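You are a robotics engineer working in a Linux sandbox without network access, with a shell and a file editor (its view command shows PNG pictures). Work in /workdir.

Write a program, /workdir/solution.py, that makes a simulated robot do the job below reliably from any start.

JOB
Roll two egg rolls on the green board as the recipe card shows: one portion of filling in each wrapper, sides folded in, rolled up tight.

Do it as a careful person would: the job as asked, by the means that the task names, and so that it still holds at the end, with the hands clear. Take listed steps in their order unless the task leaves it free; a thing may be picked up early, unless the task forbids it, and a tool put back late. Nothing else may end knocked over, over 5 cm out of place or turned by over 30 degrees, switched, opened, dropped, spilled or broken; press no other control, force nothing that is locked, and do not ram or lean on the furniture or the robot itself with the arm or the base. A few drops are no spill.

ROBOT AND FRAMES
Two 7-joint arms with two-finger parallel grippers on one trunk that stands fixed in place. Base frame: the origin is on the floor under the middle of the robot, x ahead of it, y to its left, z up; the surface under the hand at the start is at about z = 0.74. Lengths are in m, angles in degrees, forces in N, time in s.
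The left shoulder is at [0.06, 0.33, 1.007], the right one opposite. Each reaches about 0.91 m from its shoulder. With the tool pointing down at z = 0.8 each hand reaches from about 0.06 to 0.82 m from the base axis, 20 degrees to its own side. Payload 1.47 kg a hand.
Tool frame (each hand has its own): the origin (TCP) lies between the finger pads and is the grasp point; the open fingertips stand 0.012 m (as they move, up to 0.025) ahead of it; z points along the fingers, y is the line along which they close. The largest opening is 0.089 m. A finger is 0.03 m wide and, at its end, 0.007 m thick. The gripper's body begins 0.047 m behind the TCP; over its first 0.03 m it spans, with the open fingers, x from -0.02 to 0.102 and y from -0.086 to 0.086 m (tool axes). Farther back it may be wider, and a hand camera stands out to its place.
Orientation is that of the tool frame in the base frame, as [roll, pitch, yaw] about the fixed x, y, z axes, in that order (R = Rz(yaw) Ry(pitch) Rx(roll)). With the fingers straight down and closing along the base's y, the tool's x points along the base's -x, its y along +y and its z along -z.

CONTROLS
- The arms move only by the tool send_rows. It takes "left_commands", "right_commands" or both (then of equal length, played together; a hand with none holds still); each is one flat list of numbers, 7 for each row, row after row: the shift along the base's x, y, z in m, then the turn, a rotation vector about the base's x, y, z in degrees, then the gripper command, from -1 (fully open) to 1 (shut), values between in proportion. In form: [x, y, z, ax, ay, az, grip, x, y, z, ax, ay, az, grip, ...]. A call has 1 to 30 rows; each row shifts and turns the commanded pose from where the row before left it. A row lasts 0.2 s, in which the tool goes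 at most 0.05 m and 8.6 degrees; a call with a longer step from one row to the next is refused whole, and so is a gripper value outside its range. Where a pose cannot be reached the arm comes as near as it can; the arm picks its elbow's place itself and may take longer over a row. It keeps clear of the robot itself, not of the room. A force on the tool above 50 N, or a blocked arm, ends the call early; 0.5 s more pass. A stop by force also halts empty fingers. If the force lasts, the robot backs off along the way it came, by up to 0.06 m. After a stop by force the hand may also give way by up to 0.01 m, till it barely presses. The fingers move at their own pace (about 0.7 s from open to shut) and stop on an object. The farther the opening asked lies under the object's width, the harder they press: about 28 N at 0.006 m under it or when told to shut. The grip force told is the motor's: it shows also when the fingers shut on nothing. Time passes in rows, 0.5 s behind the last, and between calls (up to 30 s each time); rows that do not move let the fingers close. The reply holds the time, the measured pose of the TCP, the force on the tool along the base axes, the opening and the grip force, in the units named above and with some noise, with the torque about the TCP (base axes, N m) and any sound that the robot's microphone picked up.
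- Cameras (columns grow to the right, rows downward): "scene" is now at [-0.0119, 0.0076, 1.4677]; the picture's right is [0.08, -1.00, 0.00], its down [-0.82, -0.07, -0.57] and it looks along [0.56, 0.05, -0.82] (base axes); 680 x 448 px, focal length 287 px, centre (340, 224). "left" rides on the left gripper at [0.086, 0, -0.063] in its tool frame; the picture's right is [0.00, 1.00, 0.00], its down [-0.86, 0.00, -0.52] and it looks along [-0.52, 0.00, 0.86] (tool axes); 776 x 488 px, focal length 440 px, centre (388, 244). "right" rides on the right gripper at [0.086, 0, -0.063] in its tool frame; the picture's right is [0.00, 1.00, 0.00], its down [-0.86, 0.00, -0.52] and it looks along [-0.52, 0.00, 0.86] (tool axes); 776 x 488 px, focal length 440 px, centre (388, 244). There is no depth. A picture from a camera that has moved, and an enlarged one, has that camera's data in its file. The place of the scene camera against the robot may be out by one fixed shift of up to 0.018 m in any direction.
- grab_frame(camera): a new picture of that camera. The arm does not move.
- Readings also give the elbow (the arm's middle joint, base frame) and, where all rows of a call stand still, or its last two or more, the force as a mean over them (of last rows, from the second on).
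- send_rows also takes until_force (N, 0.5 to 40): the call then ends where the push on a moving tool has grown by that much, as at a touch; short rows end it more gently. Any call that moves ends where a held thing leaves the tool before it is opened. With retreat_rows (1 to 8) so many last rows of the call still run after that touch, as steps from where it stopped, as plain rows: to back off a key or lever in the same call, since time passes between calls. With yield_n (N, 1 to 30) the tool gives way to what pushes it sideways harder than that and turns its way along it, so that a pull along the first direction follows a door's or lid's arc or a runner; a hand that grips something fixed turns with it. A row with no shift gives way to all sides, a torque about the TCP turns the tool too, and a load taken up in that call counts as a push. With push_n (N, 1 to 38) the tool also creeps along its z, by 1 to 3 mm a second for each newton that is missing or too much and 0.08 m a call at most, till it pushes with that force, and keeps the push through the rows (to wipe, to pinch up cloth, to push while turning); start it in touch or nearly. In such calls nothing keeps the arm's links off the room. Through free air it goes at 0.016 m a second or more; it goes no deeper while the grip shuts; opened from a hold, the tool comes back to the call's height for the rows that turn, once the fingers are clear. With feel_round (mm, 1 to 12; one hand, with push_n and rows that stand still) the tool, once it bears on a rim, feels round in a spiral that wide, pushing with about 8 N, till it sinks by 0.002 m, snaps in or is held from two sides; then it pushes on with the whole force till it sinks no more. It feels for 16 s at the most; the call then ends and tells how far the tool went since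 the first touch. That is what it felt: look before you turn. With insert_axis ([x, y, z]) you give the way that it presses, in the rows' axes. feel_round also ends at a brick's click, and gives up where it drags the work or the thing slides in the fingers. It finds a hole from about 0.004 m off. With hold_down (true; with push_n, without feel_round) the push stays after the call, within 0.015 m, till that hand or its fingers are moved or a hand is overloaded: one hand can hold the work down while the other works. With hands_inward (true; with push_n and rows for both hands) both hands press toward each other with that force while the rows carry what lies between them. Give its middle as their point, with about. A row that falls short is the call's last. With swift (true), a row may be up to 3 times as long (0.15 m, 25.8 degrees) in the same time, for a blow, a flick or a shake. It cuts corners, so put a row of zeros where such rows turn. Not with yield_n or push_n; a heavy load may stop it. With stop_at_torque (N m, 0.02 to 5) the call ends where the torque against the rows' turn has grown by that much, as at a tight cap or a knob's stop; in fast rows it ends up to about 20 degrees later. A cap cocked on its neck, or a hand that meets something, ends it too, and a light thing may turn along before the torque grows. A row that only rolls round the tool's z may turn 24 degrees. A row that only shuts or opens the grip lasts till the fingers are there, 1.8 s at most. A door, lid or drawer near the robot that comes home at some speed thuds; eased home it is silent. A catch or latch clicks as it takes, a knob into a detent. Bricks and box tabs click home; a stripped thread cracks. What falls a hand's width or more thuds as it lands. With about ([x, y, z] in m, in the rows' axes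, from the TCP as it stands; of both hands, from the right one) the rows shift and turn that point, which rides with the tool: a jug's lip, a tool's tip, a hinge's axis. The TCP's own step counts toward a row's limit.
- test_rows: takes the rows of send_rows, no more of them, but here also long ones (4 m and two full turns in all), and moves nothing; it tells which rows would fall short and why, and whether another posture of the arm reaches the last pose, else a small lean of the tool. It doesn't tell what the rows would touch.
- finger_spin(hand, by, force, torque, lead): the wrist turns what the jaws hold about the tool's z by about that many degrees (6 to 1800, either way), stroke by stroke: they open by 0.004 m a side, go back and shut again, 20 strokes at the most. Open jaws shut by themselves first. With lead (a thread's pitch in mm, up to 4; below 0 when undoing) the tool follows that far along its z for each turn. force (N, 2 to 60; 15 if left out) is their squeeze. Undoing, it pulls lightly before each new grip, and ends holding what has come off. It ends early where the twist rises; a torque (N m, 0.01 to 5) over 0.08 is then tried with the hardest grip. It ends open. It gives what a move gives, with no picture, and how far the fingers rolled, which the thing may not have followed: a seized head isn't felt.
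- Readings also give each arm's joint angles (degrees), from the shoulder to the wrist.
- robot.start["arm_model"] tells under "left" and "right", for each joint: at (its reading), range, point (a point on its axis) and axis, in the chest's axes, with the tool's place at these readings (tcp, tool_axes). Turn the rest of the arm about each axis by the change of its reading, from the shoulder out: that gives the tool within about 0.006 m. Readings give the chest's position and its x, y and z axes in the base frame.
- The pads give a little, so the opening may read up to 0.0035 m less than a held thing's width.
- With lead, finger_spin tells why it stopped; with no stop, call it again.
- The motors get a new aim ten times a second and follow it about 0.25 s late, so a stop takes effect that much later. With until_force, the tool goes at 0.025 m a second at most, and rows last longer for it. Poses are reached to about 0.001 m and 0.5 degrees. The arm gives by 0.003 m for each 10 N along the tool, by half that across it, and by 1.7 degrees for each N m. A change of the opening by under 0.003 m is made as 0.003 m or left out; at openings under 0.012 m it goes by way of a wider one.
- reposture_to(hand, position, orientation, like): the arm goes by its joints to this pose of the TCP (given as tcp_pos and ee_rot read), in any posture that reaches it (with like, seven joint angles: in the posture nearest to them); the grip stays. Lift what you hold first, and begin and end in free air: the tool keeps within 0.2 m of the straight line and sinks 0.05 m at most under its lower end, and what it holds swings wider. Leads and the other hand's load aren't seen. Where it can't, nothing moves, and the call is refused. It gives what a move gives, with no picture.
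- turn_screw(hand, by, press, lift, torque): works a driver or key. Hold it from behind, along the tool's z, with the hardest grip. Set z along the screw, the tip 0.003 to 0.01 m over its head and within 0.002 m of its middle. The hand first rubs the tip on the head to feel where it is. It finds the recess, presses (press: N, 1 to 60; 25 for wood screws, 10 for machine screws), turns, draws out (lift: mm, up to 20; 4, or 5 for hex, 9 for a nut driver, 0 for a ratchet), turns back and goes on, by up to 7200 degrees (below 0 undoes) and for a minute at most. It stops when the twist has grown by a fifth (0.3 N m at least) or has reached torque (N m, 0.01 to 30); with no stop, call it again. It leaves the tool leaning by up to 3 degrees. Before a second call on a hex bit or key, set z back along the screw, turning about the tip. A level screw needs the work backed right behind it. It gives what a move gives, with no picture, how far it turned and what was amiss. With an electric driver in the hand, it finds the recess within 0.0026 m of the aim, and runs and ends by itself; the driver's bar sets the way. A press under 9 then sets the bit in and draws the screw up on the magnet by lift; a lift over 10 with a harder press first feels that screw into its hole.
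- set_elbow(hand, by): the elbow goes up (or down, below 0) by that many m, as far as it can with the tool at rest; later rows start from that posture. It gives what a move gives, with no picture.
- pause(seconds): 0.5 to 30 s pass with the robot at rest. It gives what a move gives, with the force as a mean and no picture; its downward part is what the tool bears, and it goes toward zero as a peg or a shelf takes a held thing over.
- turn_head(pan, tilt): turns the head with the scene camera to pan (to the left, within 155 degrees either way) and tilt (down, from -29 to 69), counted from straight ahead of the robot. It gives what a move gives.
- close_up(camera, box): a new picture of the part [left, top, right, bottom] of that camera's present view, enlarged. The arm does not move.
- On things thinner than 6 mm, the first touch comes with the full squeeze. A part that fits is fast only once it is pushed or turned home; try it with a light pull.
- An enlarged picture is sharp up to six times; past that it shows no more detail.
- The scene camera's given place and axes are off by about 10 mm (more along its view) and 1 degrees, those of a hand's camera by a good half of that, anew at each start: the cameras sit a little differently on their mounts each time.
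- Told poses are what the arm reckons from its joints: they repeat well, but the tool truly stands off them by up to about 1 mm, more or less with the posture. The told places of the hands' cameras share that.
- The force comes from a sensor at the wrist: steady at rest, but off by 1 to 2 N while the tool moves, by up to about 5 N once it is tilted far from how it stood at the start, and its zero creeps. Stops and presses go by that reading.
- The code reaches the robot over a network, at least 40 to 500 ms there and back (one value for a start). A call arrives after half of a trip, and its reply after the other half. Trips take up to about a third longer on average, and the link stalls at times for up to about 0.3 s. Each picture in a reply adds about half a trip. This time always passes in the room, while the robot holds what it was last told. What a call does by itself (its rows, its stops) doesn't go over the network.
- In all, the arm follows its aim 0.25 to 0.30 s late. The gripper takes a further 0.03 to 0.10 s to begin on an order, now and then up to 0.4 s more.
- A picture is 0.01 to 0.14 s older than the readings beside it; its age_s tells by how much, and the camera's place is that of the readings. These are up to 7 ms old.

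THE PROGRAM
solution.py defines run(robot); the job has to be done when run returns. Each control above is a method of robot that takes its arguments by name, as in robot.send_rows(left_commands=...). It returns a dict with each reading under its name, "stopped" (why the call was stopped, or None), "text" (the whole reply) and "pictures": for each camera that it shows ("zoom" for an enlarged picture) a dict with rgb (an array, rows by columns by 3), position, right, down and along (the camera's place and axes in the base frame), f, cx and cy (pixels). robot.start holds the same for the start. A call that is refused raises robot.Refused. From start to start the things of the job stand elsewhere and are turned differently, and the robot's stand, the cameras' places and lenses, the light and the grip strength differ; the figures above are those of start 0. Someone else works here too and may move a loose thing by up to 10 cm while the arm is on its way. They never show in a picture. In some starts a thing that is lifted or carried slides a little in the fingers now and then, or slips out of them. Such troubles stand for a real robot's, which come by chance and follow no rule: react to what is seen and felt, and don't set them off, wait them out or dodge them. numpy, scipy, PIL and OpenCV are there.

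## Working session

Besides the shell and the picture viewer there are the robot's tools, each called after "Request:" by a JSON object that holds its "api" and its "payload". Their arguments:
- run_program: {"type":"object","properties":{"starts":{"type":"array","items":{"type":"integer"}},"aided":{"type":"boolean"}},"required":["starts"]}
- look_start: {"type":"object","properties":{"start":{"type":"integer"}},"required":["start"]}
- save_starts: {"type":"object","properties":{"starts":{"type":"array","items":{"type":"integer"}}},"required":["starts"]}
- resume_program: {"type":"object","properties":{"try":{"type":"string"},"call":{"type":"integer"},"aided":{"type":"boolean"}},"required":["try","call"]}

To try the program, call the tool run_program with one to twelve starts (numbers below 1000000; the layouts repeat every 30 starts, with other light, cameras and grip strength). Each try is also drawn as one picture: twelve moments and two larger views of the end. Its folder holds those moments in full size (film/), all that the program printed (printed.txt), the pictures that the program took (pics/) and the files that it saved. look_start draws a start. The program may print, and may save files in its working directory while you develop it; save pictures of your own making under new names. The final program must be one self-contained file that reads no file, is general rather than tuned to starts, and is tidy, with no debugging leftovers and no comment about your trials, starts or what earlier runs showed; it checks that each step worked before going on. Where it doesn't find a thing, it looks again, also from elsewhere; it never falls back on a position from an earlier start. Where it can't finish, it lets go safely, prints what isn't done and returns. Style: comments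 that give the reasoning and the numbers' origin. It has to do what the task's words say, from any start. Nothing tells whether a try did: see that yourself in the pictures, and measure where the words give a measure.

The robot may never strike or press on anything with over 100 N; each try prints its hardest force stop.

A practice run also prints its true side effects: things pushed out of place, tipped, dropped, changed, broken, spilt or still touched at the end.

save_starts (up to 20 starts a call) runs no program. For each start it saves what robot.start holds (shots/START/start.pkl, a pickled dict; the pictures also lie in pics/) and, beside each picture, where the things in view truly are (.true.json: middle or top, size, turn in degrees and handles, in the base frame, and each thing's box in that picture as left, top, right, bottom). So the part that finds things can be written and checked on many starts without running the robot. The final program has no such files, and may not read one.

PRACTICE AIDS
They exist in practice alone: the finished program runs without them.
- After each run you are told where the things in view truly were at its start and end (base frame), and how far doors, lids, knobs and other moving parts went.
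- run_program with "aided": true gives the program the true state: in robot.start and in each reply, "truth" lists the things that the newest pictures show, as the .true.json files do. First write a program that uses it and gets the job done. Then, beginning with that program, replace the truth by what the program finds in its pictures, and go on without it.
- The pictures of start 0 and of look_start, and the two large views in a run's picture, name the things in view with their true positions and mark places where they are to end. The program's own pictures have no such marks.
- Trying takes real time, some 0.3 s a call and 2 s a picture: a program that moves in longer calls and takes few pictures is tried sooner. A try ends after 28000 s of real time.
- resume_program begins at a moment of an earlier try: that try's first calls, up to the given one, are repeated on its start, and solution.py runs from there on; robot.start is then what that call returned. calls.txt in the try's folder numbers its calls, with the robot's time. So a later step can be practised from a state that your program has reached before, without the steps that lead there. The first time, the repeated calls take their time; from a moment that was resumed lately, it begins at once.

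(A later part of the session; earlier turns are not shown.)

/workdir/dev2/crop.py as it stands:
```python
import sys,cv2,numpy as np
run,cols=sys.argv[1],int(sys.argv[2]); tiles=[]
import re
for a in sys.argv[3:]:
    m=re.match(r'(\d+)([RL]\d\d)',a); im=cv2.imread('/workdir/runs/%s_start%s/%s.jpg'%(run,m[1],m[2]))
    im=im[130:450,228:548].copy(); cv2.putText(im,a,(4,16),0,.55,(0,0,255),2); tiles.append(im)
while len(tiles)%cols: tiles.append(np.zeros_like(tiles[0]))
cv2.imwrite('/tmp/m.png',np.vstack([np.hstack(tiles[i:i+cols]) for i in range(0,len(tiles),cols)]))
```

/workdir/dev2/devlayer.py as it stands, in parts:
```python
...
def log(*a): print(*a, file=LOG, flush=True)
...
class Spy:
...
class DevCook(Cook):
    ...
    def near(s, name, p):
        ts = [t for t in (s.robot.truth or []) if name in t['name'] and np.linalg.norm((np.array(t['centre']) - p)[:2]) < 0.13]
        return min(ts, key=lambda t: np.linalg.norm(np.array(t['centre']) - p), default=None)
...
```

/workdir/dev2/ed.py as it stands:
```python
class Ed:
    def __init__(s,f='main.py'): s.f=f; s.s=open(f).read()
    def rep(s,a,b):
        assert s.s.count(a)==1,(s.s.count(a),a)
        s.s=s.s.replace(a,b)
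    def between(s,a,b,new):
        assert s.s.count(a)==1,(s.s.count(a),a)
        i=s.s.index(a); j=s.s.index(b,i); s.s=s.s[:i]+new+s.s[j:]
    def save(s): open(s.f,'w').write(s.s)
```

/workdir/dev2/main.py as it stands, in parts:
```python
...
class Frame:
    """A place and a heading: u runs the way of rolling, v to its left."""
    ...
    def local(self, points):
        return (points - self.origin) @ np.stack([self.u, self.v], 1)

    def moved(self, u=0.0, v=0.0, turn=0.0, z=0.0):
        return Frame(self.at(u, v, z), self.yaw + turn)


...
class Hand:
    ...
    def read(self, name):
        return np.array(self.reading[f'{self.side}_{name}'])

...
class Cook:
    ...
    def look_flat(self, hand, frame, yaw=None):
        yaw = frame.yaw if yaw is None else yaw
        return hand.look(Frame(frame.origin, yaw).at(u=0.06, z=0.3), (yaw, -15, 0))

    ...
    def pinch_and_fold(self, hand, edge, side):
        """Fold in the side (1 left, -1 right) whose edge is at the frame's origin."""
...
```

View /tmp/m.png

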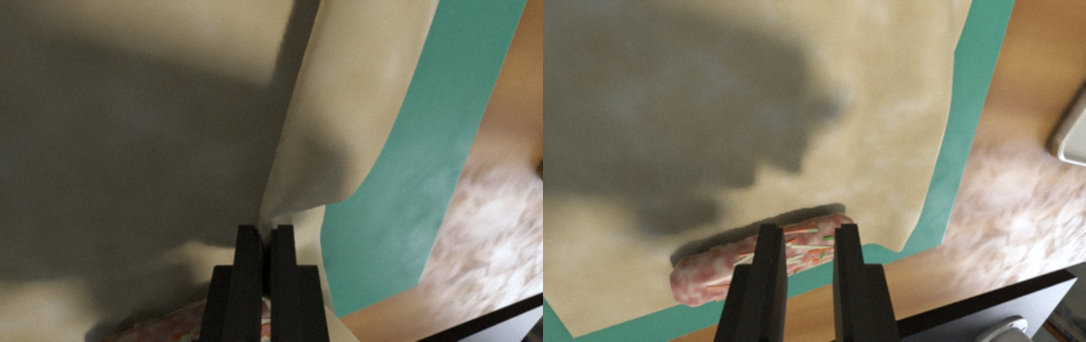

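```bash
cd /workdir/dev2; python3 - <<'E'
from ed import Ed
e=Ed()
e.rep('def pinch_and_fold(self, hand, edge, side):','def pinch_and_fold(self, hand, edge, side, inside=0.022, height=0.035):')
e.rep('inside, opening, tilt = 0.022, 0.034, 2','opening, tilt = 0.034, 2')
e.rep('UP * 0.035 * np.sin(sweep)','UP * height * np.sin(sweep)')
e.save()
E
cat > x_f.py <<'E'
def run(robot):
    r = robot.pause(seconds=0.5); r['arm_model'] = {'left': {'point': [[0.06, 0.33, 0]]}, 'right': {'point': [[0.06, -0.33, 0]]}}
    spy = Spy(robot); spy.start = r
    c = DevCook(spy); hand = c.hands[0]; hand.angles = np.array([10., -15, 0]); tiles = []; out = []
    todo = iter(TRIALS)
    for centre in ([0.42, 0.052], [0.377, 0.298]):
        sheet = Frame([*centre, c.z], 10)
        for side in (-1, 1):
            inside, height, u = next(todo)
            c.look_flat(hand, sheet); w = c.near('wrapper', sheet.origin); k = np.array(w['own_corners'])
            a, b = (k[1], k[2]) if side < 0 else (k[0], k[3])
            edge = Frame(np.r_[((a + b) / 2)[:2], c.z], np.degrees(np.arctan2(*(b - a)[1::-1]))).moved(u)
            c.note = lambda what, **k: out.append('w%.1f' % (1000 * hand.read('width')))
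            c.pinch_and_fold(hand, edge, side, inside, height)
            c.look_flat(hand, sheet); w = c.near('wrapper', sheet.origin); k = np.array(w['own_corners'])
            a, b = (k[1], k[2]) if side < 0 else (k[0], k[3])
            out.append('%s: near %d far %d;' % ((inside, height, u), 1000 * side * sheet.local(a)[1], 1000 * side * sheet.local(b)[1]))
        tiles.append(np.array(spy.pic['rgb'], np.uint8)[20:420, 220:560, ::-1])
    print(*out); cv2.imwrite('m.png', np.hstack(tiles))
E
cat > f.sh <<'E'
#!/bin/bash
cd /workdir/dev2; (cat main.py devlayer.py; echo "TRIALS=[$1]"; cat x_f.py) > ../solution.py
E
chmod +x f.sh; ./f.sh "(.025,.035,-.038),(.028,.035,-.038),(.019,.035,-.038),(.016,.035,-.038)"
```

```text
(no output)
```

Request:
{"api": "resume_program", "payload": {"try": "061_start103", "call": 49, "aided": true}}

```text
start 103: the program ran to its end; ended at 203 s after 48 calls; force stops 0; side effects: none; picture: runs/065_start103/film.png
truly, at the start (base frame, m): square wrapper middle [0.377, 0.298, 0.753], its own corners [[0.253, 0.386, 0.753], [0.29, 0.174, 0.753], [0.501, 0.211, 0.753], [0.465, 0.422, 0.753]], 100% lying open; square wrapper middle [0.42, 0.052, 0.753], its own corners [[0.296, 0.139, 0.753], [0.332, -0.072, 0.753], [0.544, -0.036, 0.753], [0.507, 0.176, 0.753]], 100% lying open; pork filling portion middle [0.419, -0.268, 0.756], turned -100.0 degrees; pork filling portion middle [0.488, -0.28, 0.756], turned -100.0 degrees; square filling dish middle [0.454, -0.274, 0.746], turned -100.0 degrees; green rolling board middle [0.399, 0.175, 0.746], turned -80.0 degrees; recipe card middle [0.705, 0.061, 0.873], turned -90.0 degrees; mini egg roll middle [0.46, -0.51, 0.757], turned 0.0 degrees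; mini egg roll middle [0.46, -0.562, 0.757], turned 0.0 degrees; mini egg roll middle [0.34, -0.51, 0.757], turned 0.0 degrees
truly, at the end (base frame, m): square wrapper middle [0.375, 0.311, 0.756], its own corners [[0.255, 0.386, 0.753], [0.288, 0.258, 0.807], [0.478, 0.32, 0.755], [0.466, 0.42, 0.753]], 76% lying open; square wrapper middle [0.42, 0.046, 0.76], its own corners [[0.322, 0.079, 0.804], [0.336, -0.002, 0.81], [0.52, 0.073, 0.755], [0.524, 0.063, 0.756]], 50% lying open; pork filling portion middle [0.299, 0.286, 0.765], turned -81.0 degrees; pork filling portion middle [0.344, 0.031, 0.765], turned -78.0 degrees; green rolling board middle [0.399, 0.175, 0.746], turned -80.0 degrees; mini egg roll middle [0.34, -0.51, 0.757], turned 0.0 degrees; mini egg roll middle [0.34, -0.562, 0.757], turned 0.0 degrees; mini egg roll middle [0.34, -0.614, 0.757], turned 0.0 degrees; mini egg roll middle [0.34, -0.666, 0.757], turned 0.0 degrees; small baking sheet middle [0.4, -0.588, 0.745], turned -90.0 degrees; mini egg roll middle [0.46, -0.51, 0.757], turned 0.0 degrees; mini egg roll middle [0.46, -0.562, 0.757], turned 0.0 degrees; mini egg roll middle [0.46, -0.614, 0.757], turned 0.0 degrees; mini egg roll middle [0.46, -0.666, 0.757], turned 0.0 degrees; square filling dish middle [0.454, -0.274, 0.746], turned -100.0 degrees; recipe card middle [0.705, 0.061, 0.873], turned -90.0 degrees
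w3.2 (0.025, 0.035, -0.038): near 29 far 0; w3.2 (0.028, 0.035, -0.038): near 43 far -7; w2.7 (0.019, 0.035, -0.038): near 26 far -3; w0.8 (0.016, 0.035, -0.038): near 107 far 104;
```

```bash
cd /workdir/dev2; ./f.sh "(.017,.035,-.038),(.014,.035,-.038),(.026,.035,-.038),(.024,.035,-.038)"
```

```text
(no output)
```

Request:
{"api": "resume_program", "payload": {"try": "061_start103", "call": 49, "aided": true}}

```text
start 103: the program ran to its end; ended at 199 s after 48 calls; force stops 0; side effects: none; picture: runs/066_start103/film.png
truly, at the start (base frame, m): square wrapper middle [0.377, 0.298, 0.753], its own corners [[0.253, 0.386, 0.753], [0.29, 0.174, 0.753], [0.501, 0.211, 0.753], [0.465, 0.422, 0.753]], 100% lying open; square wrapper middle [0.42, 0.052, 0.753], its own corners [[0.296, 0.139, 0.753], [0.332, -0.072, 0.753], [0.544, -0.036, 0.753], [0.507, 0.176, 0.753]], 100% lying open; pork filling portion middle [0.419, -0.268, 0.756], turned -100.0 degrees; pork filling portion middle [0.488, -0.28, 0.756], turned -100.0 degrees; square filling dish middle [0.454, -0.274, 0.746], turned -100.0 degrees; green rolling board middle [0.399, 0.175, 0.746], turned -80.0 degrees; recipe card middle [0.705, 0.061, 0.873], turned -90.0 degrees; mini egg roll middle [0.46, -0.51, 0.757], turned 0.0 degrees; mini egg roll middle [0.46, -0.562, 0.757], turned 0.0 degrees; mini egg roll middle [0.34, -0.51, 0.757], turned 0.0 degrees
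truly, at the end (base frame, m): square wrapper middle [0.375, 0.296, 0.759], its own corners [[0.273, 0.308, 0.803], [0.306, 0.24, 0.814], [0.482, 0.306, 0.755], [0.475, 0.291, 0.757]], 50% lying open; square wrapper middle [0.418, 0.062, 0.756], its own corners [[0.297, 0.136, 0.753], [0.331, 0.01, 0.806], [0.522, 0.071, 0.755], [0.509, 0.171, 0.753]], 76% lying open; pork filling portion middle [0.297, 0.29, 0.765], turned -77.0 degrees; pork filling portion middle [0.342, 0.036, 0.765], turned -81.0 degrees; green rolling board middle [0.399, 0.175, 0.746], turned -80.0 degrees; mini egg roll middle [0.34, -0.51, 0.757], turned 0.0 degrees; mini egg roll middle [0.34, -0.562, 0.757], turned 0.0 degrees; mini egg roll middle [0.34, -0.614, 0.757], turned 0.0 degrees; mini egg roll middle [0.34, -0.666, 0.757], turned 0.0 degrees; small baking sheet middle [0.4, -0.588, 0.745], turned -90.0 degrees; mini egg roll middle [0.46, -0.51, 0.757], turned 0.0 degrees; mini egg roll middle [0.46, -0.562, 0.757], turned 0.0 degrees; mini egg roll middle [0.46, -0.614, 0.757], turned 0.0 degrees; mini egg roll middle [0.46, -0.666, 0.757], turned 0.0 degrees; square filling dish middle [0.454, -0.274, 0.746], turned -100.0 degrees; recipe card middle [0.705, 0.061, 0.873], turned -90.0 degrees
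w2.7 (0.017, 0.035, -0.038): near 25 far -3; w0.0 (0.014, 0.035, -0.038): near 104 far 101; w3.2 (0.026, 0.035, -0.038): near 46 far 8; w3.2 (0.024, 0.035, -0.038): near 27 far -23;
```

```bash
cd /workdir/runs; python3 -c "
import cv2,numpy as np
cv2.imwrite('/tmp/m.png',np.hstack([cv2.imread(d+'_start103/m.png') for d in ('065','066')]))"
```

```text
(no output)
```

View /tmp/m.png

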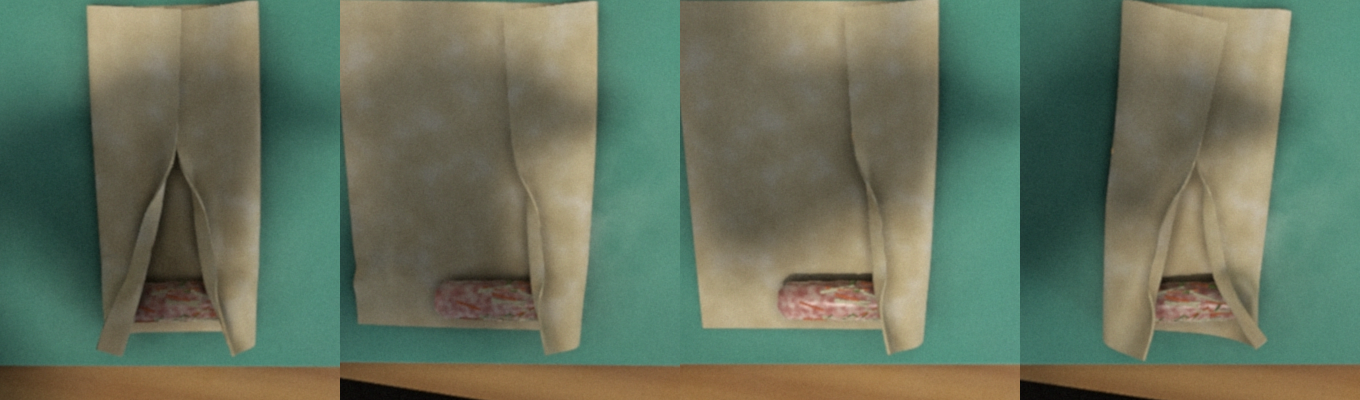

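```bash
cd /workdir/runs; python3 - <<'E'
import glob,re
for d in sorted(glob.glob('061_*')):
    L=[l for l in open(d+'/log.txt').read().split('\n') if not l.startswith('   .')]; out=[]
    for i,l in enumerate(L):
        if l.startswith('packet'):
            m=re.search(r'(\w\d\d) at \[(\S+), (\S+)\] yaw (\S+) L (\S+)',l); k=re.search(r'core \[(\S+),',l); w=re.search(r'far \[(\S+), .* top (\S+) open (\S+)',l)
            if float(m[5])<0.09 and k and w:
                s=re.search(r'seam=(\S+)',L[i+1]) if i+1<len(L) else None
                out.append('%s u%d L%d c%d far%d est%s h%d'%(m[1],1000*float(m[2]),1000*float(m[5]),1000*float(k[1]),1000*float(w[1]),int(1000*float(s[1])) if s else '-',1000*float(w[2])))
    print(d[9:],'; '.join(out))
E
cd ../dev2; python3 crop.py 061 5 90R06 90R07 90R08 90L05 90L06 99L05 99L06 99L07 99L08 100L05 101R05 101L06 92R06 92L07 104R09 94L09 103L09 99R10 93L08 91L05
```

```text
100 R06 u35 L86 c21 far85 est86 h40; R07 u-4 L84 c20 far84 est- h41; R08 u40 L48 c22 far43 est48 h43; R09 u62 L52 c27 far21 est27 h42; L05 u67 L53 c26 far44 est38 h40
101 R05 u51 L53 c24 far36 est35 h41; L05 u44 L48 c24 far45 est48 h45; L06 u65 L52 c27 far24 est27 h42
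103 L05 u53 L84 c22 far81 est84 h41; L06 u19 L86 c22 far83 est- h40; L07 u52 L78 c21 far75 est78 h45; L08 u21 L83 c22 far80 est- h44; L09 u63 L55 c27 far24 est26 h42
104 R07 u16 L83 c23 far83 est83 h41; R08 u60 L50 c25 far41 est50 h46; R09 u80 L58 c32 far17 est31 h41; L05 u37 L66 c22 far67 est66 h44; L06 u35 L75 c-7 far75 est- h40; L09 u61 L54 c23 far55 est54 h43; L10 u61 L53 c24 far52 est53 h42
90 R06 u60 L49 c23 far47 est49 h41; R07 u59 L49 c25 far47 est49 h41; R08 u70 L55 c29 far33 est38 h41; L05 u44 L51 c22 far45 est51 h41; L06 u52 L60 c31 far27 est43 h39
91 L05 u66 L54 c25 far34 est31 h42
92 R05 u40 L48 c21 far42 est48 h43; R06 u58 L54 c27 far24 est29 h39; L05 u52 L82 c22 far83 est82 h42; L06 u8 L85 c21 far83 est- h42; L07 u62 L56 c28 far24 est25 h41
93 R06 u59 L47 c21 far40 est47 h42; R07 u75 L54 c27 far22 est32 h41; L05 u22 L77 c25 far75 est77 h38; L06 u48 L73 c21 far71 est73 h41; L07 u12 L73 c22 far72 est- h38; L08 u49 L54 c23 far36 est33 h44
94 R05 u38 L47 c20 far47 est47 h42; R06 u52 L49 c25 far35 est34 h40; L06 u2 L88 c23 far85 est88 h42; L07 u49 L76 c22 far76 est76 h42; L08 u6 L78 c23 far77 est- h42; L09 u64 L57 c30 far19 est18 h39
95 
97 
99 R05 u32 L78 c23 far75 est78 h40; R06 u-2 L84 c24 far82 est- h42; R07 u47 L72 c22 far68 est72 h41; R08 u6 L73 c23 far71 est- h39; R09 u9 L73 c23 far68 est73 h40; R10 u60 L57 c28 far20 est22 h40; L05 u50 L46 c21 far42 est46 h43; L06 u57 L48 c23 far34 est48 h42; L07 u58 L62 c30 far17 est47 h38; L08 u72 L65 c32 far1 est33 h41
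```

View /tmp/m.png

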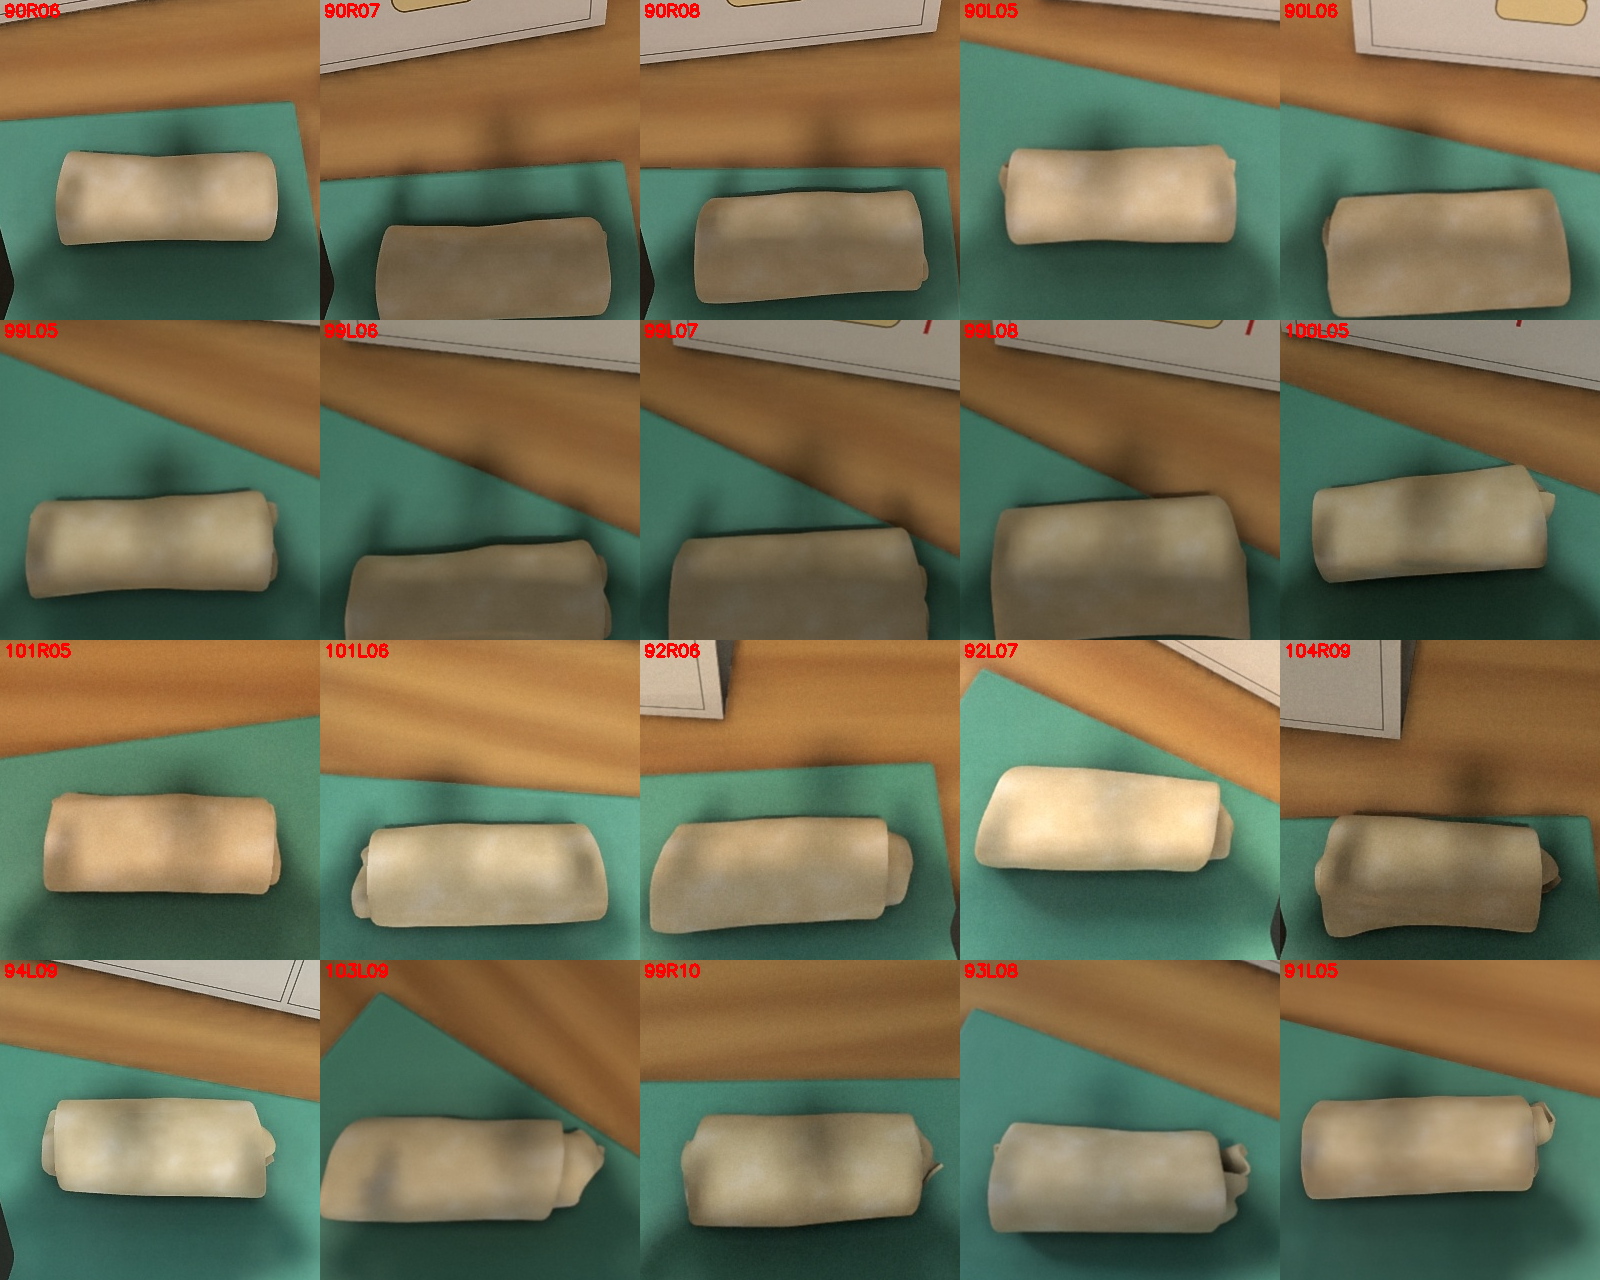

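```bash
cd /workdir/dev2; cat x_a.py x_b.py; ls ../runs | sed 's/_start.*//' | uniq -c | awk '$1>2{printf "%s:%s ",$2,$1}'; echo; grep -h PARAMS ../runs/0[34]*/log.txt 2>/dev/null | grep -o "'gap': [0-9.]*" | sort | uniq -c
```

```text
class X(DevCook):
    def __init__(s, robot):
        super().__init__(robot)
        rng = np.random.default_rng(int(np.array(robot.start['pictures']['scene']['rgb']).sum()) + 3)
        opts = dict(nose=[6, 10], F=[10, 14], l1=[-.001, -.004], l2=[0, -.004], l3=[-.003, -.007])
        flips = {k: rng.integers(2) for k in opts}
        s.P = [{k: v[(flips[k] + i) % 2] for k, v in opts.items()} for i in range(2)]
    def roll_up(s, packet, room):
        s.p = s.P[s.index]; s.strokes = 0; log('PARAMS', s.p)
        return super().roll_up(packet, room)
    def next_stroke(s, hand, packet, bias):
        p = s.p; s.strokes += 1
        if s.strokes > 5: raise GiveUp('stroke limit')
        if packet.pink is not None and len(packet.pink) > 200:
            core = np.percentile(packet.pink[:, 0], 95) - 0.011
            log('STROKE flip %.3f bias %.3f' % (core, bias))
            return s.stroke(hand, packet.frame.moved(u=core + bias), 0.036, p['l1'], 0.066, p['nose'], p['F'])
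        core = 0.027 if packet.length > 0.12 else 0.025
        advance = min(0.076, packet.length - core + 0.012)
        log('STROKE on %.3f bias %.3f' % (advance, bias))
        return s.stroke(hand, packet.frame.moved(u=core + bias), 0.048, p['l2'] if packet.length > 0.12 else p['l3'], advance, p['nose'], p['F'])
COOK = X
class X(DevCook):
    def __init__(s, robot):
        super().__init__(robot)
        rng = np.random.default_rng(int(np.array(robot.start['pictures']['scene']['rgb']).sum()) + 5)
        g, n = rng.permutation(3), rng.permutation(3)
        s.P = [dict(gap=[.021, .027, .034][g[i]], nose=[11, 16, 21][n[i]]) for i in range(2)]
    def front_gap(s, index): return s.P[index]['gap']
    def roll_up(s, packet, room):
        s.p = s.P[s.index]; s.strokes = 0; log('PARAMS', s.p)
        return super().roll_up(packet, room)
    def next_stroke(s, hand, packet, seam, bias):
        p = s.p; s.strokes += 1
        if s.strokes > 5: raise GiveUp('stroke limit')
        if packet.pink is not None and len(packet.pink) > 200 and packet.length > 0.185:
            core = np.percentile(packet.pink[:, 0], 95) - 0.011
            log('STROKE flip %.3f bias %.3f' % (core, bias))
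            return s.stroke(hand, packet.frame.moved(u=core + bias), 0.036, -0.002, 0.064, (4, 15), 12)
        core = 0.026
        advance = min(0.076, seam - core + 0.004)
        log('STROKE on %.3f bias %.3f' % (advance, bias))
        return s.stroke(hand, packet.frame.moved(u=core + bias), 0.048, 0.002, advance, (p['nose'],) * 2, 12)
COOK = X
005:3 007:6 008:4 012:6 013:8 014:6 015:8 016:9 017:9 022:9 023:9 024:9 029:3 030:3 031:3 032:12 036:12 037:12 047:12 058:12 059:3 060:3 061:12 
      4 'gap': 0.021
      8 'gap': 0.027
     11 'gap': 0.032
      6 'gap': 0.034
     10 'gap': 0.036
```

```bash
cd /workdir/dev2; grep -l "'gap'" ../runs/0[34]*/log.txt | sed 's/.*runs.//; s/_.*//' | uniq -c; for r in 037; do python3 an.py $r | grep -E "^start|[RL]0[34] " | sed 's/ mu .*-> / -> /; s/lane . -> //; s/[RL]02.*//; s/c0 [-0-9]* //; s/  */ /g' | tr '\n' ' ' | sed 's/start/\nstart/g' | sort -k4,4; done | cut -c1-160
```

```text
     11 032
      9 037

start35 R gap 0.021 nose 11   -> R03 L163 W124 fc131 sk-1 t161  -> R04 L101 W124 fc70 sk1 t25 
start38 L gap 0.021 nose 16   -> L03 L165 W120 fc136 sk2 t176  -> L04 L98 W120 fc74 sk-1 t1 
start40 R gap 0.021 nose 21   -> R03 L210 W104 fc188 sk3 t1  -> R04 L211 W104 fc189 sk3 t1 
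start41 L gap 0.021 nose 11   -> L03 L164 W119 fc131 sk5 t175  -> L04 L100 W118 fc72 sk2 t9 
start30 L gap 0.027 nose 11   -> L03 L160 W124 fc133 sk-10 t165  -> L04 L89 W124 fc64 sk-1 t3 
start33 L gap 0.027 nose 11   -> L03 L160 W131 fc129 sk1 t142  -> L04 L112 W126 fc80 sk6 t15 
start35 L gap 0.027 nose 21   -> L03 L165 W114 fc134 sk2 t172  -> L04 L98 W116 fc72 sk1 t2 
start36 L gap 0.027 nose 11   -> L03 L158 W127 fc126 sk-7 t177  -> L04 L93 W132 fc64 sk-4 t1 
start40 L gap 0.027 nose 11   -> L03 L209 W104 fc185 sk-1 t1  -> L04 L210 W104 fc184 sk-1 t1 
start41 R gap 0.027 nose 21   -> R03 L152 W124 fc129 sk2 t153  -> R04 L94 W126 fc68 sk-0 t43 
start42 R gap 0.027 nose 21   -> R03 L163 W120 fc132 sk3 t171  -> R04 L97 W120 fc71 sk3 t7 
start43 R gap 0.027 nose 11   -> R03 L162 W119 fc127 sk1 t180  -> R04 L97 W126 fc65 sk6 t1 
start30 R gap 0.034 nose 16   -> R03 L150 W122 fc125 sk2 t158  -> R04 L85 W120 fc58 sk2 t31 
start33 R gap 0.034 nose 16   -> R03 L153 W118 fc126 sk1 t174  -> R04 L84 W118 fc56 sk-2 t12 
start36 R gap 0.034 nose 21   -> R03 L151 W124 fc129 sk2 t119  -> R04 L149 W125 fc123 sk-1 t94 
start38 R gap 0.034 nose 11   -> R03 L148 W118 fc121 sk1 t165  -> R04 L86 W121 fc60 sk1 t34 
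start42 L gap 0.034 nose 16   -> L03 L150 W120 fc127 sk-1 t158  -> L04 L138 W116 fc111 sk-2 t173 
start43 L gap 0.034 nose 21   -> L03 L150 W111 fc126 sk-0 t149  -> L04 L144 W111 fc118 sk-0 t154 
```

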